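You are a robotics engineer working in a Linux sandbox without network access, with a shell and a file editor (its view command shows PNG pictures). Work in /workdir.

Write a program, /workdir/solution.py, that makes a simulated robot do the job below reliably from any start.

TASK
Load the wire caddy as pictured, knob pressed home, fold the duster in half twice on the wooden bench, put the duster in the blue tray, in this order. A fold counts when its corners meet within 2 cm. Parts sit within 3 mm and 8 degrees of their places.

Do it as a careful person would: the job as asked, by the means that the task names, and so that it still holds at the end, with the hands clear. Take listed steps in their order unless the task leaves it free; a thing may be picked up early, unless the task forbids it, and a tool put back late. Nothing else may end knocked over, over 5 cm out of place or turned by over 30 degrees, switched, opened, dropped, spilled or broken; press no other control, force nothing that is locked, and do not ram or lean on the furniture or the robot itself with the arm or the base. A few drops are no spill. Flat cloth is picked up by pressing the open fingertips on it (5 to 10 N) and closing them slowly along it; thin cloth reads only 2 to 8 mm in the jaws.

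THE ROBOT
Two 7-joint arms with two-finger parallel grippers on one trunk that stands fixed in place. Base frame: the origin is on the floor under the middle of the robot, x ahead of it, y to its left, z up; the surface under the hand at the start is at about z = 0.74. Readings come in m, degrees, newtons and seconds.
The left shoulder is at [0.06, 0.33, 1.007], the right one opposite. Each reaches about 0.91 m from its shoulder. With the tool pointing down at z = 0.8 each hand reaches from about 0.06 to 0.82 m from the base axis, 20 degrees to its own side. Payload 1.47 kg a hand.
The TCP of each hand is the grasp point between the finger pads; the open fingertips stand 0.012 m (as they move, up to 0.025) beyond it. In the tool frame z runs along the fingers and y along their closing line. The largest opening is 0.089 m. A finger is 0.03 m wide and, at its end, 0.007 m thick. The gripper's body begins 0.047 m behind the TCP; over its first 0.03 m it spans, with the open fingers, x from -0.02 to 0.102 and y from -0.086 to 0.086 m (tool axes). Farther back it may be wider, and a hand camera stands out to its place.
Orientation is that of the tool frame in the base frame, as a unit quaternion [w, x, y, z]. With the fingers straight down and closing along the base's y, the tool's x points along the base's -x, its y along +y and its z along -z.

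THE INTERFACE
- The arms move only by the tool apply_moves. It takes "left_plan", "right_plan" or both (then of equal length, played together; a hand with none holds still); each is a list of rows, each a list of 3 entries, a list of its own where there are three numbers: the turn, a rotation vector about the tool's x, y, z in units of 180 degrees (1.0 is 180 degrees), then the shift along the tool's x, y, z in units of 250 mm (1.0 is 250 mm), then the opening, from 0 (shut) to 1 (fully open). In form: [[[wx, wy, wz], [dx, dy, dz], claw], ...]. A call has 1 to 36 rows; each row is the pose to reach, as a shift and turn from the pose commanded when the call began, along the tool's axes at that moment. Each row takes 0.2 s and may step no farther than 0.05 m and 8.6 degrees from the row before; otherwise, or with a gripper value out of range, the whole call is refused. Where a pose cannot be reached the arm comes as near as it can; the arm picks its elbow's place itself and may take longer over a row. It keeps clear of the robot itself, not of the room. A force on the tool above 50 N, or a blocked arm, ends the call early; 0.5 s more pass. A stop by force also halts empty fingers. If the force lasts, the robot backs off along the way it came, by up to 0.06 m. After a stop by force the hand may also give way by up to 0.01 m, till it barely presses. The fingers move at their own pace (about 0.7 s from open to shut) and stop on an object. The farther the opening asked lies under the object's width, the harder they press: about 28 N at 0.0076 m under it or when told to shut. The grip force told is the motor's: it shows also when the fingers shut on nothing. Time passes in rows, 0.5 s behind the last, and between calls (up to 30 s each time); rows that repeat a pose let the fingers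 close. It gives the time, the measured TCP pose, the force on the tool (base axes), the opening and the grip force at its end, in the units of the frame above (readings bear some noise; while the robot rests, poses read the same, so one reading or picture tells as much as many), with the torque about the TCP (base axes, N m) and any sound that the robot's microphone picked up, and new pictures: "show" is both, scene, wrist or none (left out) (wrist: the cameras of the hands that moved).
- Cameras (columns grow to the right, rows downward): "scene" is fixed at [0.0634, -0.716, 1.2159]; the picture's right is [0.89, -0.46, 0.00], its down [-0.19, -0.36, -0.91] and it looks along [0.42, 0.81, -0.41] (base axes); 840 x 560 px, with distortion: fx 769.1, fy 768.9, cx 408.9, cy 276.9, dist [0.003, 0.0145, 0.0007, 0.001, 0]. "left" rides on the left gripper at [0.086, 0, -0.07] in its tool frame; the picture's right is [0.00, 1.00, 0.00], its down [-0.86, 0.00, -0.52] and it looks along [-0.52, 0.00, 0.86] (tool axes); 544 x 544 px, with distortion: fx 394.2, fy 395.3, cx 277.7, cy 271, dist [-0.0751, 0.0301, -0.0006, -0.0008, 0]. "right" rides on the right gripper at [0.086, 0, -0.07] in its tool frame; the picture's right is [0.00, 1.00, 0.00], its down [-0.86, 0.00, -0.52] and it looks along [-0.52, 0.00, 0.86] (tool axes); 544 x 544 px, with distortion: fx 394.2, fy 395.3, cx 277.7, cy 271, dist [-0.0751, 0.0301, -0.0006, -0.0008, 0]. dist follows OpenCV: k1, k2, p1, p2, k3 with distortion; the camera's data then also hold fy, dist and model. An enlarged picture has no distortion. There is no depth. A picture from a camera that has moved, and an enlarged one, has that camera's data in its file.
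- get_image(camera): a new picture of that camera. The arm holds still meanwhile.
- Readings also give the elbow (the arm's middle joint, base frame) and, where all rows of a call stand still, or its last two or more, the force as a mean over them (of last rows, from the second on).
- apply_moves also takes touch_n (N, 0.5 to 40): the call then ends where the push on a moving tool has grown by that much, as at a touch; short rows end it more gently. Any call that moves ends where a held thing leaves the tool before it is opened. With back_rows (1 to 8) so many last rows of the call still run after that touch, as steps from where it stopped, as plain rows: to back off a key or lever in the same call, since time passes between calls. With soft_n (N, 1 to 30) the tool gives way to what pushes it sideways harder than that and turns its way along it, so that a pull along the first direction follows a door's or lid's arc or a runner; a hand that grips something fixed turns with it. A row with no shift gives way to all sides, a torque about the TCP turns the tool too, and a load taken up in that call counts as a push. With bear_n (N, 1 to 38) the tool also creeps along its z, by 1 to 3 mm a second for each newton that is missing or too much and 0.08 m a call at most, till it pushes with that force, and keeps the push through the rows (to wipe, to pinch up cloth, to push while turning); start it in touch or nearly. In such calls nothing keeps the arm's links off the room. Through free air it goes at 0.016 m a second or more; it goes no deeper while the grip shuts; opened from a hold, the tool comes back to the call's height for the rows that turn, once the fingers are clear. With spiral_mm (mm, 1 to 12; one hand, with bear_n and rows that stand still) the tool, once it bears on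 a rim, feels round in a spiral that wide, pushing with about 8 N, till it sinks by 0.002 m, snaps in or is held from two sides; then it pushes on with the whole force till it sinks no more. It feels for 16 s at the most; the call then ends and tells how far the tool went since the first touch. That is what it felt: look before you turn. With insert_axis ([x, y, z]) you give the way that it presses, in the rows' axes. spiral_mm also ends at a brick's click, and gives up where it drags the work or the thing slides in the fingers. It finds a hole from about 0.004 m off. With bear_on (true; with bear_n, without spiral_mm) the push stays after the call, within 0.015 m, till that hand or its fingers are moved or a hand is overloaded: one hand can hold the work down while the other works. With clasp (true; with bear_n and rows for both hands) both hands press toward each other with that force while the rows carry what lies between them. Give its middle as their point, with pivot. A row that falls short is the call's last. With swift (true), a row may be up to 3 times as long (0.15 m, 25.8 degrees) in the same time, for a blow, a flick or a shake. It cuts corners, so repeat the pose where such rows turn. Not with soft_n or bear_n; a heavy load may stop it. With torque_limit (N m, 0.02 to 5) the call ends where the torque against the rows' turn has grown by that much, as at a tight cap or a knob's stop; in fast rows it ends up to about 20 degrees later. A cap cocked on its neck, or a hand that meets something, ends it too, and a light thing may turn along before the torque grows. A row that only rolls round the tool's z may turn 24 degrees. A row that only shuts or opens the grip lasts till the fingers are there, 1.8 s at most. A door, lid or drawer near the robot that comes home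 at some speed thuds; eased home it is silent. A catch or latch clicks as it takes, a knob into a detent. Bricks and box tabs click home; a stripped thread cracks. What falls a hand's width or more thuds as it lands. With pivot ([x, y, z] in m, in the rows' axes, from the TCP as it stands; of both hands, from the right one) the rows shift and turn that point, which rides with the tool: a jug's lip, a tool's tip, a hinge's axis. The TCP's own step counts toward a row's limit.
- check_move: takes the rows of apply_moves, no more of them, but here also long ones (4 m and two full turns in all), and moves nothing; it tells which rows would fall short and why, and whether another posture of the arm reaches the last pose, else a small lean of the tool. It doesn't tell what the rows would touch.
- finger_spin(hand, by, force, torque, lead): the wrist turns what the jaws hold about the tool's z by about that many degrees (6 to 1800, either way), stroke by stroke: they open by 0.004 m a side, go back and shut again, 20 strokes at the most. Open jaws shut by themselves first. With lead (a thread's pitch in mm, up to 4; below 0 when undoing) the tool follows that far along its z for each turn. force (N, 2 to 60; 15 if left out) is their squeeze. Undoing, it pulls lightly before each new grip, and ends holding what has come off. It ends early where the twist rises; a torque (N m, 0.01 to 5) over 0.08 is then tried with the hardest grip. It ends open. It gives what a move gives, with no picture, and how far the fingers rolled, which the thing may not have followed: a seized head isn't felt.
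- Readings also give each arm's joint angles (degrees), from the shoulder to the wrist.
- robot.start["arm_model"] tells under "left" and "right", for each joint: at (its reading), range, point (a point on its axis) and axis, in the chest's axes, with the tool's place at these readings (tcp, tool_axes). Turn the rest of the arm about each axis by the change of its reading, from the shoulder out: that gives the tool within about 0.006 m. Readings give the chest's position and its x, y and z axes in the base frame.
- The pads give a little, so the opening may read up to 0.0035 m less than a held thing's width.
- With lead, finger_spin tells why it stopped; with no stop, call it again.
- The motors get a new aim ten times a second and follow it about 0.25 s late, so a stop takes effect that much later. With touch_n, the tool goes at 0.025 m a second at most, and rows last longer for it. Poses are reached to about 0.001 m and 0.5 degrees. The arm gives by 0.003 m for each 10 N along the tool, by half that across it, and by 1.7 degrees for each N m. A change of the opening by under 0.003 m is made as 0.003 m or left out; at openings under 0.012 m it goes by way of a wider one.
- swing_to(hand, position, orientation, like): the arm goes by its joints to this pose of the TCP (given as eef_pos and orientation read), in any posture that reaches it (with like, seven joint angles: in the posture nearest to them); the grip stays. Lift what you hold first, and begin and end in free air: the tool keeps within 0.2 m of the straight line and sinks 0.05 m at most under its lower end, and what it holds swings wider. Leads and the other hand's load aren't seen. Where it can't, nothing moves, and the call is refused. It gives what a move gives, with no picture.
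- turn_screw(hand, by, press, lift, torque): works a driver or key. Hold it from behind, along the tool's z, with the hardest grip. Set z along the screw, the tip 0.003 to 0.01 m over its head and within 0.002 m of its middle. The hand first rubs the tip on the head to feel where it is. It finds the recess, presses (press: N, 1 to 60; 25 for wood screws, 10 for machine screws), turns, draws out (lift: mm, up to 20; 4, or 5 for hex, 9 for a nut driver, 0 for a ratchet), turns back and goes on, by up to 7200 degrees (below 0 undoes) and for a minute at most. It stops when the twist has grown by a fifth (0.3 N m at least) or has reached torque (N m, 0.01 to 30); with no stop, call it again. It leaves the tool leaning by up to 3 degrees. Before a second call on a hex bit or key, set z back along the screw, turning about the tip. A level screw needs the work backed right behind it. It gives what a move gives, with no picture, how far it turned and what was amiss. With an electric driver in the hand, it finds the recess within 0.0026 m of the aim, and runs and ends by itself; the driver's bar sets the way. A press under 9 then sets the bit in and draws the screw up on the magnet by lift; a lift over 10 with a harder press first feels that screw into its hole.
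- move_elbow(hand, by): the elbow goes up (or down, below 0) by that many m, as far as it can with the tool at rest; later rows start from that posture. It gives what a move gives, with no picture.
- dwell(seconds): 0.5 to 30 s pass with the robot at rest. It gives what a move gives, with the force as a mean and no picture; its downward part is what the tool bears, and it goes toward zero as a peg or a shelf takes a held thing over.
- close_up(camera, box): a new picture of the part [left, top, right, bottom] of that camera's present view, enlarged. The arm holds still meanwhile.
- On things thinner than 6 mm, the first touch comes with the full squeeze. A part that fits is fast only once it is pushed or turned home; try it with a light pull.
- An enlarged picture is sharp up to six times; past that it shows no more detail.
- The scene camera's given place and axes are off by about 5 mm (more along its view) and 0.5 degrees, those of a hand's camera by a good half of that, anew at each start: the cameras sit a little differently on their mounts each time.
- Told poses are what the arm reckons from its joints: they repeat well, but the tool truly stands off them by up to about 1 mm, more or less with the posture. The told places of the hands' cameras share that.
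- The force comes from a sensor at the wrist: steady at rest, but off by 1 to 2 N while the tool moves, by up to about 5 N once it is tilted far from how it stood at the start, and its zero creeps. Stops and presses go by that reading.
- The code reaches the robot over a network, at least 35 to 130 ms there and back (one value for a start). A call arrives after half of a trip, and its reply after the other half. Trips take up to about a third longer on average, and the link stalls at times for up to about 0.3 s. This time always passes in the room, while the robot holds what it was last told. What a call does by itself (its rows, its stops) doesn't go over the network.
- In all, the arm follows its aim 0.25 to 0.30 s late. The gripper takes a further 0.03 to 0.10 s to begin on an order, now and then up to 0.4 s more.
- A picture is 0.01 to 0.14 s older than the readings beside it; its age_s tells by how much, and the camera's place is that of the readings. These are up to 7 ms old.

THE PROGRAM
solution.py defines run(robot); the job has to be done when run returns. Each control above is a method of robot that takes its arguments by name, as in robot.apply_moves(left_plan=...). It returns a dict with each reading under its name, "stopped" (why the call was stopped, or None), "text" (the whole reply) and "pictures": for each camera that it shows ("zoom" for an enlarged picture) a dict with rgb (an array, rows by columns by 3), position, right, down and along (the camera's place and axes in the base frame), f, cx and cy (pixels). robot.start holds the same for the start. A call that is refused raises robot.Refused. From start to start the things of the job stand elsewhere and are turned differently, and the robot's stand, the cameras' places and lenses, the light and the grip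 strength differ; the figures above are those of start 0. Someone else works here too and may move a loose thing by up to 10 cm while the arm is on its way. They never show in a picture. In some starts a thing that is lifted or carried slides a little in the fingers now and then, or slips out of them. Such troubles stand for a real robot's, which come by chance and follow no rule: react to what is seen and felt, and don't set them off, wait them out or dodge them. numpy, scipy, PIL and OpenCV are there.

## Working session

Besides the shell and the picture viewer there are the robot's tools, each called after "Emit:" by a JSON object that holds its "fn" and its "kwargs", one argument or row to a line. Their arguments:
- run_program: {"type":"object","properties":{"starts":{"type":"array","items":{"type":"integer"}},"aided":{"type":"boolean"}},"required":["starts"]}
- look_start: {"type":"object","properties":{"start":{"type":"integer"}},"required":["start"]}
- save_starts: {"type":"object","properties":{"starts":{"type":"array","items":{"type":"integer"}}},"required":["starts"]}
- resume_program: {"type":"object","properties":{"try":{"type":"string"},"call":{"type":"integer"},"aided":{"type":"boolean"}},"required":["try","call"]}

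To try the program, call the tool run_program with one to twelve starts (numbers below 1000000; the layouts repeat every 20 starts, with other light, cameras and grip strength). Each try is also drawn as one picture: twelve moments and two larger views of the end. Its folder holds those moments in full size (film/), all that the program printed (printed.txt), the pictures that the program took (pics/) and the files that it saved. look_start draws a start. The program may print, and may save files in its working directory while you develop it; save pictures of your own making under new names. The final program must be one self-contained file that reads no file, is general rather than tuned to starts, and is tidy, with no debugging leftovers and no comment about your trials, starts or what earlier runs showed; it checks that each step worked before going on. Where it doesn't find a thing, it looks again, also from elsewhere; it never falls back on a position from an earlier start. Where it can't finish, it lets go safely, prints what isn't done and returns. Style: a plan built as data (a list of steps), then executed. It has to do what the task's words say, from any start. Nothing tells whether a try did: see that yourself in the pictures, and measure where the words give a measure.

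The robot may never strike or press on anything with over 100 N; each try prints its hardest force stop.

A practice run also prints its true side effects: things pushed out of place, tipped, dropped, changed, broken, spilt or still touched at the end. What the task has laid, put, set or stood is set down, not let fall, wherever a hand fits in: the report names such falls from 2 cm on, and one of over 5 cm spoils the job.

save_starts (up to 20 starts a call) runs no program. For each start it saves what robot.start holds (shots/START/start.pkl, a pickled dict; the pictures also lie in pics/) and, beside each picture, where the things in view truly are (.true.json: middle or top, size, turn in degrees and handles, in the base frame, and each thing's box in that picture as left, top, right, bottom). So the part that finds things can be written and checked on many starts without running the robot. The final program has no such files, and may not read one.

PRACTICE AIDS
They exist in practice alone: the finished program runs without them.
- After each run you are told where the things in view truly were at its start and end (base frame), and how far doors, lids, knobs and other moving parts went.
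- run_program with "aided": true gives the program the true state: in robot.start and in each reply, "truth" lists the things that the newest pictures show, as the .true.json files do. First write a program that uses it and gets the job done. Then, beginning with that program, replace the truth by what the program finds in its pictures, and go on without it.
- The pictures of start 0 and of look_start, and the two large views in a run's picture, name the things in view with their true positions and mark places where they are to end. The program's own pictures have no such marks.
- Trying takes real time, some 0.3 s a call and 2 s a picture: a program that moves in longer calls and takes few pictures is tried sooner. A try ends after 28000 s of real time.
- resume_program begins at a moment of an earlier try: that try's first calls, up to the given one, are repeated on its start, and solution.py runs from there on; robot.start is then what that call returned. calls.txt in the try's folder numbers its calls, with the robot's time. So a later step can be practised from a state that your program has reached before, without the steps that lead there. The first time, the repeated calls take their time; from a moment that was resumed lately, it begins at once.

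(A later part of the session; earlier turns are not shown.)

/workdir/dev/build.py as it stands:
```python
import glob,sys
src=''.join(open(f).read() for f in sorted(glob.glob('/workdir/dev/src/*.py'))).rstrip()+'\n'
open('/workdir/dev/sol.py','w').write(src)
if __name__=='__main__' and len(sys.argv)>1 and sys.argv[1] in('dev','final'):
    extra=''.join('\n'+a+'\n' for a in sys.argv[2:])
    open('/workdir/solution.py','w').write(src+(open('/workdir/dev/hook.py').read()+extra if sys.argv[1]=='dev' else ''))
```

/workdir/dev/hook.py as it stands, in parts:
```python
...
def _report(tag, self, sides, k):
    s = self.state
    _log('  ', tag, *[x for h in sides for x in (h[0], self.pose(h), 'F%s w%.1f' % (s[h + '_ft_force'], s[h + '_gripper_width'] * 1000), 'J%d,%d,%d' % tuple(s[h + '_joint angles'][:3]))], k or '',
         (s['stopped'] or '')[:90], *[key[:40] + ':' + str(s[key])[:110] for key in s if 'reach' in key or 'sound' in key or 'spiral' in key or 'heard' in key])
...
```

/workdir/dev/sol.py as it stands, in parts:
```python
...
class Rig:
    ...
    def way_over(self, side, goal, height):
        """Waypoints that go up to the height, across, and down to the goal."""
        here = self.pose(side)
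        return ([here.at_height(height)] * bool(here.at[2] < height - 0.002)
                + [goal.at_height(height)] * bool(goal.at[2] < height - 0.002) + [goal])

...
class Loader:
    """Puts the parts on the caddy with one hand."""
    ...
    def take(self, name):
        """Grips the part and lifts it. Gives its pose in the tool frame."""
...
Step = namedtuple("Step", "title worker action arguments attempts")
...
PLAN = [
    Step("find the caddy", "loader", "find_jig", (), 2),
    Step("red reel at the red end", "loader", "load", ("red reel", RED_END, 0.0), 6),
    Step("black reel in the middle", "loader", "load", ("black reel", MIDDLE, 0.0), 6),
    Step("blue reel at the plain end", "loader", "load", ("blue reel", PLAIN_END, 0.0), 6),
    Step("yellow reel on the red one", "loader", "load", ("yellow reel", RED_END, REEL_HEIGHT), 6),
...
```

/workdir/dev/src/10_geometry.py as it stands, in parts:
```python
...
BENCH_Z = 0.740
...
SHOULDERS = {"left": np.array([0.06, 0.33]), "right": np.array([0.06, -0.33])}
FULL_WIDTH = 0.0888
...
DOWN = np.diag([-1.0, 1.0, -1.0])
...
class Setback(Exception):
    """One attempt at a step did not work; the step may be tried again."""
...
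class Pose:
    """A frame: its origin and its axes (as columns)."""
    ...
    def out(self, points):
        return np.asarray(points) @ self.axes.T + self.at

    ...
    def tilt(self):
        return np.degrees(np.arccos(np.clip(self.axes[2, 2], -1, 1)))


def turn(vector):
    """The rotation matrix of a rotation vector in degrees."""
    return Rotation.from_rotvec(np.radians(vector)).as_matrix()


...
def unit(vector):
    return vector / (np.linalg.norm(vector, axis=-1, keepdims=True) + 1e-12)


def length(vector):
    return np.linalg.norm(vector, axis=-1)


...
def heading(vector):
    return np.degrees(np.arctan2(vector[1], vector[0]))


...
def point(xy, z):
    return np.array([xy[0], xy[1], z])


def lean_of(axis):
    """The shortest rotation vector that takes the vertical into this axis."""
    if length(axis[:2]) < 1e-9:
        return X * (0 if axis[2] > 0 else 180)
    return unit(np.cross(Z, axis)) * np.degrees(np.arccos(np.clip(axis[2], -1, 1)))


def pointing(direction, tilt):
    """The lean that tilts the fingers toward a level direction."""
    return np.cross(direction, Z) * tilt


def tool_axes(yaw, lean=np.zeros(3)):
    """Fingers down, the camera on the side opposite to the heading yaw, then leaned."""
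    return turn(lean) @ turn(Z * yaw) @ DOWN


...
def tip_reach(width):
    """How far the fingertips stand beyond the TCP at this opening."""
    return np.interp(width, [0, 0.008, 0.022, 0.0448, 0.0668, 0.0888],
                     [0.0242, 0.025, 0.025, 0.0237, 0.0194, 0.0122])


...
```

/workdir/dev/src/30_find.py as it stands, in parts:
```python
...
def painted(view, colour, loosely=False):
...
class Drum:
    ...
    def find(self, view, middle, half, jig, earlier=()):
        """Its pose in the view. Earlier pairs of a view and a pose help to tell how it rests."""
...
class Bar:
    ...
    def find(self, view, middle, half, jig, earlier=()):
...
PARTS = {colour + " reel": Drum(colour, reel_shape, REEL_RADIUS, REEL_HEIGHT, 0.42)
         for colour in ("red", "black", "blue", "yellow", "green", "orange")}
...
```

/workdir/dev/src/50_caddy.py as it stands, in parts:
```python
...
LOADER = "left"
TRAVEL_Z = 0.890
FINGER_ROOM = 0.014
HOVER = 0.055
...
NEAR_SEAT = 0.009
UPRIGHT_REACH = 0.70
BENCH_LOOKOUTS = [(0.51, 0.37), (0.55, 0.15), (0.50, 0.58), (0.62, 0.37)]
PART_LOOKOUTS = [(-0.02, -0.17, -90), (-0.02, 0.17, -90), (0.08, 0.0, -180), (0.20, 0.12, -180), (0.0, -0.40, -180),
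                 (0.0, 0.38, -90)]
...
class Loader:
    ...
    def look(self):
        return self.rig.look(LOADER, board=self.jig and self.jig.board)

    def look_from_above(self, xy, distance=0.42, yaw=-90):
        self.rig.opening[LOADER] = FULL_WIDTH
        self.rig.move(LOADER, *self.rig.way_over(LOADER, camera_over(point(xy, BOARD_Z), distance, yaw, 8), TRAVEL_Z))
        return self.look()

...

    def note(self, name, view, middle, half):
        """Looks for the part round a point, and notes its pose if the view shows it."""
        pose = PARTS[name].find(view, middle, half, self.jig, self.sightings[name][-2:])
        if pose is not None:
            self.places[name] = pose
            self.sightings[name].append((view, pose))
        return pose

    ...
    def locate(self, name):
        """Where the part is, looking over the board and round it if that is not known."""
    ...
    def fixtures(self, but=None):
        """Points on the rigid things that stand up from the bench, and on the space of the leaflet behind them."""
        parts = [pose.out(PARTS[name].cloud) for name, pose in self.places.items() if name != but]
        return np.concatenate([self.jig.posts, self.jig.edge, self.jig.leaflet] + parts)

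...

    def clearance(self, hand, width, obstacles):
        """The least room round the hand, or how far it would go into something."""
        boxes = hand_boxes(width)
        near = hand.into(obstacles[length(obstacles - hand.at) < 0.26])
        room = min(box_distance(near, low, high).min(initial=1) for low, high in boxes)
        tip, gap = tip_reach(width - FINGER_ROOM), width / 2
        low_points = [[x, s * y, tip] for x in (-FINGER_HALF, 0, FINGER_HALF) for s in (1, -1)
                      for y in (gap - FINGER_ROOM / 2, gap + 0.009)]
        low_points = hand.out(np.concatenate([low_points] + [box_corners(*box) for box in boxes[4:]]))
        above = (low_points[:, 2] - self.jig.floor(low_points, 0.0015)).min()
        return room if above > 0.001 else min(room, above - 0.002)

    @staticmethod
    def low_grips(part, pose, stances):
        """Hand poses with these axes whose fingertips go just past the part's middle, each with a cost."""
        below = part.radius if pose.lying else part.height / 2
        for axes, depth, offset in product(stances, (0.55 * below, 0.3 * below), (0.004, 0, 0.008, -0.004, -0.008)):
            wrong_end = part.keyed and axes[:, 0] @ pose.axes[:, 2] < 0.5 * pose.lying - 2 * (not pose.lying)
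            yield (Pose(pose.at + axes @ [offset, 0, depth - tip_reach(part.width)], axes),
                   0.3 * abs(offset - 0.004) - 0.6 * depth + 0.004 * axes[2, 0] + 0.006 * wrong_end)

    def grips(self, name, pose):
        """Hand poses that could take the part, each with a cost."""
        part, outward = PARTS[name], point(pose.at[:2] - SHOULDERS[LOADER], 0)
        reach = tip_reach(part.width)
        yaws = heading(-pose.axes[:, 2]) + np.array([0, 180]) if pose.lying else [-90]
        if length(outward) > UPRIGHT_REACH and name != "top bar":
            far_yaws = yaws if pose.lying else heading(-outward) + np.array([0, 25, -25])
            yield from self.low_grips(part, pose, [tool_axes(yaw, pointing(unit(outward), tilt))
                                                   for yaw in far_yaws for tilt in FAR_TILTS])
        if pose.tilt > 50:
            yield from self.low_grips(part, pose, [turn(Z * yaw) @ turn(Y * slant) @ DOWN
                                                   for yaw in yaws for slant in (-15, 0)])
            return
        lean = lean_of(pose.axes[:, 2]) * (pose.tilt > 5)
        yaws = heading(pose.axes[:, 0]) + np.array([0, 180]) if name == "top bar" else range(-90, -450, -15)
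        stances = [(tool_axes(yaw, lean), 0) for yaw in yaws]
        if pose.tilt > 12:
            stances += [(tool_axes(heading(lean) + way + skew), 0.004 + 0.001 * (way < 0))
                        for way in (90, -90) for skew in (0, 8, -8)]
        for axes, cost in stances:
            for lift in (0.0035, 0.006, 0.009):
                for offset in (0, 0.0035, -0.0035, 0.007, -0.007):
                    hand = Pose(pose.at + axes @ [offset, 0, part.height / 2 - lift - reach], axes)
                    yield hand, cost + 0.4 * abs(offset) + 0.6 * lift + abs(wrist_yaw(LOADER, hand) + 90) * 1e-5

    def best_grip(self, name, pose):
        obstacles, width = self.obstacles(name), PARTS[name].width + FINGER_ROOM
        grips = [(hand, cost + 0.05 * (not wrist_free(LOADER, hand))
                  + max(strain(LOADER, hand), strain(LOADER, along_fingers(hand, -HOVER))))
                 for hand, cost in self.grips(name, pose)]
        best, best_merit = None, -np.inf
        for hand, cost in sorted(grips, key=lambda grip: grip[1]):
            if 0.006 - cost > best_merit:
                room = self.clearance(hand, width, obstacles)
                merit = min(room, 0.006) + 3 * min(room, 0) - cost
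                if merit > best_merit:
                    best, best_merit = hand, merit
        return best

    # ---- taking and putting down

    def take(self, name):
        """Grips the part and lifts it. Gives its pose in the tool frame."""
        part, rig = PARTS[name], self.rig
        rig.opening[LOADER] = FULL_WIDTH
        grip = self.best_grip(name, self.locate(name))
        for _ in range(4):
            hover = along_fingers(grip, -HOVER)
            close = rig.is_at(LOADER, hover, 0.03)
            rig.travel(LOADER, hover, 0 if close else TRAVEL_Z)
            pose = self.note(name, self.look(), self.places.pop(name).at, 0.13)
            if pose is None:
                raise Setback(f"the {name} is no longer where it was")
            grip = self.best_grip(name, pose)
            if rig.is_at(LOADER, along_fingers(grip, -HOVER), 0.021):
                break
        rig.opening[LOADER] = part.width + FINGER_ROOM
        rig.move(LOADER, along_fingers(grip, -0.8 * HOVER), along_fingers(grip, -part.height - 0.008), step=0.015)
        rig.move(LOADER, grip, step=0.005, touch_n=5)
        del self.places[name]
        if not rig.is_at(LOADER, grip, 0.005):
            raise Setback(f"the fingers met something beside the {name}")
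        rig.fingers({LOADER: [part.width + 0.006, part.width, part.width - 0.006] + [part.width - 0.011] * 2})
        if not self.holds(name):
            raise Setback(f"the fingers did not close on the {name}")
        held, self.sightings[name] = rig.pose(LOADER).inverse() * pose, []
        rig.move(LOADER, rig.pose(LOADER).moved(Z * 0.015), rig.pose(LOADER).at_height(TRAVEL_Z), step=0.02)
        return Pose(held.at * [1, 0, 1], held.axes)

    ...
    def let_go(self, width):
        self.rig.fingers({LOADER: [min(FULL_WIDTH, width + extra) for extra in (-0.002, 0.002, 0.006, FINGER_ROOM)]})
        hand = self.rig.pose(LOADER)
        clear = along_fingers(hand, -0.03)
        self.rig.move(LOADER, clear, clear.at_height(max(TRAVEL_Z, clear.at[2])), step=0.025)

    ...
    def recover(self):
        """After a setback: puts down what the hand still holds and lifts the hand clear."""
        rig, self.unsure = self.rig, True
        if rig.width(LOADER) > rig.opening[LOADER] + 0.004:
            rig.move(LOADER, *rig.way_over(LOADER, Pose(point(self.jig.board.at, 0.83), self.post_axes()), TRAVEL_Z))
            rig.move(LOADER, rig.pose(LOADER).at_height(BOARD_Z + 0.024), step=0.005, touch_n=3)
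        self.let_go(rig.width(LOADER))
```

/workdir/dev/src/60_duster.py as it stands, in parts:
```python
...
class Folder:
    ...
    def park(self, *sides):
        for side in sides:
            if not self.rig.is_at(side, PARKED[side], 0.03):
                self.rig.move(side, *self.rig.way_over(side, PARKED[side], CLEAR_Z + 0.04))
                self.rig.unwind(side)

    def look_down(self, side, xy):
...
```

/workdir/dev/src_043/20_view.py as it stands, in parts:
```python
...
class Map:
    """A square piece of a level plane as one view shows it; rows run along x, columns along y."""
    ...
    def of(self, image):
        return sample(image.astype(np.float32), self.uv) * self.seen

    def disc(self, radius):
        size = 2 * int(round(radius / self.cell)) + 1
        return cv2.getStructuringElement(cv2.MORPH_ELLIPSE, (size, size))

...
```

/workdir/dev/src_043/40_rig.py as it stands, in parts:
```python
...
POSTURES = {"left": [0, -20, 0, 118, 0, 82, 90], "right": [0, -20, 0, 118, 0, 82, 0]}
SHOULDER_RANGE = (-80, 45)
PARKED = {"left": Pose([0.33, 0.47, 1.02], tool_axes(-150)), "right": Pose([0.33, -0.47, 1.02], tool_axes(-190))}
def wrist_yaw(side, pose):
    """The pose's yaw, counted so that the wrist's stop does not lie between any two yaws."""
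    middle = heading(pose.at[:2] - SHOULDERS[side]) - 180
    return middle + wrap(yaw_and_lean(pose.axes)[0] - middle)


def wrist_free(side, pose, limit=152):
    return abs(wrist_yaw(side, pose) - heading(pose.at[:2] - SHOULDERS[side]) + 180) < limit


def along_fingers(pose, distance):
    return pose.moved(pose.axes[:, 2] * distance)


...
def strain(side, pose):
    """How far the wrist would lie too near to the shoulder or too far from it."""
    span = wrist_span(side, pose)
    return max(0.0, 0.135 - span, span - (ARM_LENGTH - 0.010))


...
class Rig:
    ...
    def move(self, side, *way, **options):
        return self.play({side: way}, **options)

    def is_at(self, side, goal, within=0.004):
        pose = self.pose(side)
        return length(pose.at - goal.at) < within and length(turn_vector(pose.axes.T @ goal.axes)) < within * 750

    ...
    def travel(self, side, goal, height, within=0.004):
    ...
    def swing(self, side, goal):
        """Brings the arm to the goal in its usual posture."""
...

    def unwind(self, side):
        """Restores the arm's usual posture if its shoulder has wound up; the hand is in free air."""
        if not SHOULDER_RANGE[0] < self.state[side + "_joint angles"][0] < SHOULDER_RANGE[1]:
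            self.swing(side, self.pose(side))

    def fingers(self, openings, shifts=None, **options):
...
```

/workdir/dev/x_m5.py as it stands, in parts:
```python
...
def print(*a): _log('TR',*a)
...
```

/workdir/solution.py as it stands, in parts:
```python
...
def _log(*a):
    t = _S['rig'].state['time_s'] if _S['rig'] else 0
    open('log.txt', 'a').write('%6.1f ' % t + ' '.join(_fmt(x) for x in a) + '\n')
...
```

```bash
cd /workdir/dev; python3 - <<'E'
def sub(f,a,b,n=1):
    s=open('src/'+f).read(); assert s.count(a)>=1,(f,a); assert n!=1 or s.count(a)==1,(f,a,s.count(a)); open('src/'+f,'w').write(s.replace(a,b))
s=open('src/50_caddy.py').read()
a=s.index('    @staticmethod\n    def low_grips'); b=s.index('    # ---- taking and putting down')
s=s[:a]+'''    @staticmethod
    def low_grips(part, pose, stances):
        """Hand poses in these stances whose fingertips go just past the part's middle, each with a cost."""
        below = part.radius if pose.lying else part.height / 2
        for (axes, cost), share, offset in product(stances, (0.55, 0.3), (0.004, 0, 0.008, -0.004, -0.008)):
            yield (Pose(pose.at + axes @ [offset, 0, share * below - tip_reach(part.width)], axes),
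                   cost + 0.3 * abs(offset - 0.004) - 0.6 * share * below + 0.004 * axes[2, 0])

    @staticmethod
    def deep_grips(name, pose):
        """Hand poses whose fingertips go nearly to the foot of a standing or leaning part, each with a cost."""
        part, lean = PARTS[name], lean_of(pose.axes[:, 2]) * (pose.tilt > 5)
        yaws = heading(pose.axes[:, 0]) + np.array([0, 180]) if name == "top bar" else range(-90, -450, -15)
        stances = [(tool_axes(yaw, lean), 0) for yaw in yaws]
        if pose.tilt > 12:
            stances += [(tool_axes(heading(lean) + way + skew), 0.004 + 0.001 * (way < 0))
                        for way in (90, -90) for skew in (0, 8, -8)]
        for (axes, cost), lift, offset in product(stances, (0.0035, 0.006, 0.009), (0, 0.0035, -0.0035, 0.007, -0.007)):
            hand = Pose(pose.at + axes @ [offset, 0, part.height / 2 - lift - tip_reach(part.width)], axes)
            yield hand, cost + 0.4 * abs(offset) + 0.6 * lift + abs(wrist_yaw(LOADER, hand) + 90) * 1e-5

    def grips(self, name, pose):
        """Hand poses that could take the part, each with a cost. Far out, the fingers may point outward."""
        part, outward = PARTS[name], point(pose.at[:2] - SHOULDERS[LOADER], 0)
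        facing = heading(-pose.axes[:, 2]) if pose.lying else -90
        yaws = [(facing, 0), (facing + 180, 0.006 * (name == "knob"))]
        if pose.tilt > 50:
            yield from self.low_grips(part, pose, [(turn(Z * yaw) @ turn(Y * slant) @ DOWN, cost)
                                                   for yaw, cost in yaws for slant in (-15, 0)])
        else:
            yield from self.deep_grips(name, pose)
        if length(outward) > UPRIGHT_REACH and name != "top bar":
            yaws = yaws if pose.lying else [(heading(-outward) + skew, 0.006) for skew in (0, 25, -25)]
            yield from self.low_grips(part, pose, [(tool_axes(yaw, pointing(unit(outward), tilt)), cost + tilt * 1e-4)
                                                   for yaw, cost in yaws for tilt in FAR_TILTS])

    def best_grip(self, name, pose):
        """The grip with the best balance of room and cost."""
        obstacles, width = self.obstacles(name), PARTS[name].width + FINGER_ROOM
        grips = [(hand, cost + 0.05 * (not wrist_free(LOADER, hand))
                  + max(strain(LOADER, hand), strain(LOADER, along_fingers(hand, -HOVER))))
                 for hand, cost in self.grips(name, pose)]
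        best, best_merit = None, -np.inf
        for hand, cost in sorted(grips, key=lambda grip: grip[1]):
            if 0.006 - cost > best_merit:
                room = min(self.clearance(hand, width, obstacles),
                           self.clearance(along_fingers(hand, -HOVER), FULL_WIDTH, obstacles))
                merit = min(room, 0.006) + 3 * min(room, 0) - cost
                if merit > best_merit:
                    best, best_merit = hand, merit
        if self.clearance(best, width, self.fixtures(name)) < -0.008:
            raise Setback(f"the hand has no room to take the {name}")
        return best

'''+s[b:]
open('src/50_caddy.py','w').write(s)
sub('50_caddy.py','UPRIGHT_REACH = 0.70\n','UPRIGHT_REACH = 0.68\nFAR_TILTS = (8, 15, 22, 29, 36)\n')
sub('10_geometry.py','''        return np.degrees(np.arccos(np.clip(self.axes[2, 2], -1, 1)))
''','''        return np.degrees(np.arccos(np.clip(self.axes[2, 2], -1, 1)))

    @property
    def lying(self):
        return 50 < self.tilt < 150
''')
sub('50_caddy.py','''        grip = self.best_grip(name, self.locate(name))
        for _ in range(4):
            hover = along_fingers(grip, -HOVER)
            close = rig.is_at(LOADER, hover, 0.03)
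            rig.travel(LOADER, hover, 0 if close else TRAVEL_Z)
            pose = self.note(name, self.look(), self.places.pop(name).at, 0.13)
''','''        pose = self.locate(name)
        del self.places[name]
        grip = self.best_grip(name, pose)
        for _ in range(4):
            hover = along_fingers(grip, -HOVER)
            rig.travel(LOADER, hover, 0 if rig.is_at(LOADER, hover, 0.03) else TRAVEL_Z)
            pose = self.note(name, self.look(), pose.at, 0.13)
            self.places.pop(name, None)
''')
sub('50_caddy.py','''        del self.places[name]
        if not rig.is_at(LOADER, grip, 0.005):''','''        if not rig.is_at(LOADER, grip, 0.005):''')
E
grep -n "def take" -A32 src/50_caddy.py; cat sl.py; python3 sl.py '04[12]*' | tail -40
```

```text
197:    def take(self, name):
198-        """Grips the part and lifts it. Gives its pose in the tool frame."""
199-        part, rig = PARTS[name], self.rig
200-        rig.opening[LOADER] = FULL_WIDTH
201-        pose = self.locate(name)
202-        del self.places[name]
203-        grip = self.best_grip(name, pose)
204-        for _ in range(4):
205-            hover = along_fingers(grip, -HOVER)
206-            rig.travel(LOADER, hover, 0 if rig.is_at(LOADER, hover, 0.03) else TRAVEL_Z)
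207-            pose = self.note(name, self.look(), pose.at, 0.13)
208-            self.places.pop(name, None)
209-            if pose is None:
210-                raise Setback(f"the {name} is no longer where it was")
211-            grip = self.best_grip(name, pose)
212-            if rig.is_at(LOADER, along_fingers(grip, -HOVER), 0.021):
213-                break
214-        rig.opening[LOADER] = part.width + FINGER_ROOM
215-        rig.move(LOADER, along_fingers(grip, -0.8 * HOVER), along_fingers(grip, -part.height - 0.008), step=0.015)
216-        rig.move(LOADER, grip, step=0.005, touch_n=5)
217-        if not rig.is_at(LOADER, grip, 0.005):
218-            raise Setback(f"the fingers met something beside the {name}")
219-        rig.fingers({LOADER: [part.width + 0.006, part.width, part.width - 0.006] + [part.width - 0.011] * 2})
220-        if not self.holds(name):
221-            raise Setback(f"the fingers did not close on the {name}")
222-        held, self.sightings[name] = rig.pose(LOADER).inverse() * pose, []
223-        rig.move(LOADER, rig.pose(LOADER).moved(Z * 0.015), rig.pose(LOADER).at_height(TRAVEL_Z), step=0.02)
224-        return Pose(held.at * [1, 0, 1], held.axes)
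225-
226-    def holds(self, name):
227-        return -0.0065 < self.rig.width(LOADER) - PARTS[name].width < 0.0025
228-
229-    def keep_hold(self, name):
import glob,re,sys
for f in sorted(glob.glob('/workdir/runs/'+(sys.argv[1] if len(sys.argv)>1 else '*')+'/log.txt')):
    L=open(f).read().split('\n')
    for i,l in enumerate(L):
        if 'left the tool' in l and ' mv l' in l:
            pos=re.search(r'<([-\d.]+) ([-\d.]+) ([-\d.]+)',l).groups()
            st=[x for x in L[:i] if '=== STEP' in x]
            if not st: continue
            name=st[-1].split('STEP ')[1].split()[0]
            col={'top':'white','knob':'purple'}.get(name,name)
            nx=[x for x in L[i:] if 'find '+col in x and 'None' not in x]
            if nx:
                p=re.search(r'[<(]([-\d.]+) ([-\d.]+) ([-\d.]+)',nx[0]).groups()
                print(f.split('/')[3],name,'at',[round(float(x)) for x in pos],'moved',round(float(p[0])-float(pos[0])),round(float(p[1])-float(pos[1])),'z',p[2],re.search(r'tilt \S+',nx[0]) and re.search(r'tilt \S+',nx[0]).group())
            else: print(f.split('/')[3],name,'at',pos,'not found')
041_start281 top at [470, 367, 877] moved -18 -1 z 758.2 tilt 0
041_start282 blue at [427, 529, 862] moved 0 0 z 762.9 tilt 0
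041_start285 blue at [427, 489, 868] moved 85 59 z 752.1 tilt 180
041_start285 yellow at [498, 294, 890] moved 15 -2 z 763.1 tilt 0
041_start287 red at [558, 529, 890] moved 0 -1 z 762.7 tilt 0
041_start288 red at [434, 524, 872] moved -8 0 z 763.1 tilt 0
041_start289 blue at [365, 178, 867] moved 1 0 z 762.8 tilt 0
041_start291 black at [508, 211, 848] moved 1 0 z 763.0 tilt 0
041_start291 blue at [438, 372, 890] moved -10 7 z 763.0 tilt 0
042_start282 knob at [564, 361, 890] moved 251 147 z 749.9 tilt 90
042_start283 yellow at [506, 394, 889] moved 2 -1 z 763.0 tilt 0
042_start292 green at [646, 394, 885] moved -60 -86 z 763.0 tilt 171
042_start293 red at [567, 466, 890] moved -73 16 z 770.7 tilt 25
042_start296 orange at [303, 277, 852] moved 0 0 z 762.9 tilt 0
042_start297 red at [457, 480, 890] moved 1 0 z 762.8 tilt 0
042_start297 orange at [371, 423, 890] moved -10 0 z 762.9 tilt 0
```

```bash
cd /workdir/dev; python3 - <<'E'
def sub(f,a,b,n=1):
    s=open('src/'+f).read(); assert s.count(a)>=1,(f,a); assert n!=1 or s.count(a)==1,(f,a,s.count(a)); open('src/'+f,'w').write(s.replace(a,b))
f='50_caddy.py'
s=open('src/'+f).read()
a=s.index('    def note(self, name'); b=s.index('    def clearance(self')
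s=s[:a]+'''    def sight(self, name, view, middle, half):
        """The part's pose near a point, or None if the view does not show it there."""
        pose = PARTS[name].find(view, middle, half, self.jig, self.sightings[name][-2:])
        if pose is not None:
            self.sightings[name].append((view, pose))
        return pose

    def survey(self):
        """Looks over the board, and notes where the loose parts and the duster are."""
        middle = self.jig.board.at
        view = self.look_from_above(middle - X * 0.02)
        found = {name: self.sight(name, view, middle, 0.36) for name in PARTS if name not in self.loaded}
        self.places.update({name: pose for name, pose in found.items() if pose is not None})
        plan = Map(view, middle, 0.36, BENCH_Z + 0.012, 0.004)
        self.cloth = plan.points[cv2.morphologyEx(np.uint8(plan.of(painted(view, "duster")) > 0.5),
                                                  cv2.MORPH_OPEN, plan.disc(0.004)) > 0]
        if "yellow reel" in self.places:
            self.cloth = self.cloth[length(self.cloth - self.places["yellow reel"].at) > 0.036]

    def locate(self, name):
        """Where the part is, looking over the board and round it if that is not known. It is then struck off."""
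        if name not in self.places:
            self.survey()
        if name in self.places:
            return self.places.pop(name)
        for x, y, yaw in PART_LOOKOUTS:
            middle = self.jig.board.at + [x, y, 0]
            pose = self.sight(name, self.look_from_above(middle, yaw=yaw), middle, 0.33)
            if pose is not None:
                return pose
        raise Setback(f"the {name} is not in sight")

    # ---- choosing grips

    def fixtures(self):
        """Points on the rigid things that stand up from the bench, and on the space of the leaflet behind them."""
        parts = [pose.out(PARTS[name].cloud) for name, pose in self.places.items()]
        return np.concatenate([self.jig.posts, self.jig.edge, self.jig.leaflet] + parts)

    def obstacles(self):
        return np.concatenate([self.fixtures(), self.cloth])

'''+s[b:]
open('src/'+f,'w').write(s)
sub(f,'self.obstacles(name)','self.obstacles()',2)
sub(f,'self.fixtures(name)','self.fixtures()')
sub(f,'''        pose = self.locate(name)
        del self.places[name]
''','''        pose = self.locate(name)
''')
sub(f,'''            pose = self.note(name, self.look(), pose.at, 0.13)
            self.places.pop(name, None)
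''','''            pose = self.sight(name, self.look(), pose.at, 0.13)
''')
sub(f,'''        self.let_go(rig.width(LOADER))
''','''        self.let_go(rig.width(LOADER))
        rig.unwind(LOADER, PARKED[LOADER])
''')
sub('40_rig.py','''    def unwind(self, side):
        """Restores the arm's usual posture if its shoulder has wound up; the hand is in free air."""
        if not SHOULDER_RANGE[0] < self.state[side + "_joint angles"][0] < SHOULDER_RANGE[1]:
            self.swing(side, self.pose(side))
''','''    def unwind(self, side, free):
        """If the shoulder or the forearm has wound up, restores the arm's usual posture at a pose in free air."""
        shoulder, forearm = self.state[side + "_joint angles"][0:5:4]
        if not SHOULDER_RANGE[0] < shoulder < SHOULDER_RANGE[1] or abs(forearm) > FOREARM_RANGE:
            self.move(side, free)
            self.swing(side, free)
''')
sub('40_rig.py','SHOULDER_RANGE = (-80, 45)','SHOULDER_RANGE, FOREARM_RANGE = (-80, 45), 100')
sub('60_duster.py','''CLEAR_Z + 0.04))
                self.rig.unwind(side)''','''CLEAR_Z + 0.04))
                self.rig.unwind(side, PARKED[side])''')
sub('60_duster.py','rig.unwind(side)\n','rig.unwind(side, lookout)\n')
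E
grep -n "\.note(\|unwind" src/*.py hook.py; python3 - <<'E'
import glob,re
import numpy as np
# range of J5 in calls of recent full runs
print(open(glob.glob('/workdir/runs/042_start282/calls.txt')[0]).read()[:600])
E
```

```text
src/40_rig.py:164:    def unwind(self, side, free):
src/50_caddy.py:373:        rig.unwind(LOADER, PARKED[LOADER])
src/60_duster.py:202:                self.rig.unwind(side, PARKED[side])
src/60_duster.py:211:            rig.unwind(side, lookout)
1 3.5 s swing_to
2 3.6 s get_image
3 6.0 s swing_to
4 6.1 s get_image
5 7.4 s apply_moves
6 7.5 s get_image
7 9.7 s apply_moves
8 9.8 s get_image
9 16.9 s apply_moves
10 17.0 s get_image
11 19.8 s apply_moves
12 19.9 s get_image
13 22.1 s apply_moves
14 24.1 s apply_moves
15 26.5 s apply_moves
16 28.4 s apply_moves
17 30.0 s apply_moves
18 30.1 s get_image
19 33.2 s apply_moves
20 37.1 s apply_moves
21 39.2 s apply_moves
22 40.8 s apply_moves
23 42.2 s apply_moves
24 42.3 s get_image
25 44.8 s apply_moves
26 44.9 s get_image
27 47.0 s apply_moves
28 49.0 s apply_moves
29 51.2 s apply_moves
30 
```

```bash
cd /workdir/dev; python3 sl.py '*' | awk '{print $2}' | sort | uniq -c; python3 sl.py '*' | grep -E " (top|knob) "; sed -i "s/'J%d,%d,%d' % tuple(s\[h + '_joint angles'\]\[:3\])/'J%d,%d,%d,%d,%d,%d' % tuple(s[h + '_joint angles'][:6])/" hook.py; grep -c "J%d,%d,%d,%d" hook.py
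```

```text
      3 black
      6 blue
      2 far
      1 green
      5 knob
      5 orange
      6 red
      4 top
      5 yellow
014_start50 top at [547, 394, 886] moved -101 5 z 755.9 tilt 0
030_start145 top at [569, 316, 852] moved 1 -2 z 757.2 tilt 0
030_start170 knob at [443, 357, 890] moved -48 -140 z 748.4 tilt 90
030_start170 knob at [429, 317, 890] moved -74 -24 z 762.9 tilt 90
041_start281 top at [470, 367, 877] moved -18 -1 z 758.2 tilt 0
042_start282 knob at [564, 361, 890] moved 251 147 z 749.9 tilt 90
043_start303 knob at [549, 392, 890] moved -34 70 z 761.3 tilt 90
043_start312 knob at [596, 331, 844] moved -22 -10 z 761.0 tilt 90
043_start314 top at [596, 344, 885] moved -74 7 z 757.0 tilt 180
1
```

```bash
cd /workdir/dev; cat > x_far.py <<'E'
def _far(self, name):
    rig = self.rig
    rng = np.random.default_rng(int(abs(rig.robot.start['pictures']['left']['f']) * 1000 + self.jig.board.at[0] * 1e5) + len(name))
    held = self.take(name)
    y = self.jig.board.at[1] + rng.uniform(0.13, 0.2)
    r = rng.uniform(0.71, 0.80)
    at = np.array([0.06 + np.sqrt(r * r - (y - 0.33) ** 2), y, 0.785 if name == 'knob' else 0.80])
    yaw = heading(at[:2] - SHOULDERS['left']) + 180 + rng.uniform(-40, 40)
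    axes = tool_axes(yaw, pointing(unit(point(at[:2] - SHOULDERS['left'], 0)), rng.uniform(33, 42) if name == 'knob' else 30))
    hand = Pose(at - axes @ held.at, axes)
    rig.move('left', *rig.way_over('left', hand, TRAVEL_Z + 0.02))
    _log('FAR', at, r)
    self.let_go(PARTS[name].width)
    rig.move('left', PARKED['left']); rig.swing('left', PARKED['left'])
Loader.far = _far
PLAN[:] = [PLAN[0], Step('far', 'loader', 'far', ('red reel',), 3), PLAN[1], Step('far', 'loader', 'far', ('knob',), 3), PLAN[8]]
E
python3 build.py dev "$(cat x_far.py)" && python3 -c "import ast;ast.parse(open('/workdir/solution.py').read())"; python3 -m pyflakes sol.py 2>&1 | head
```

```text
python3.13: No module named pyflakes
```

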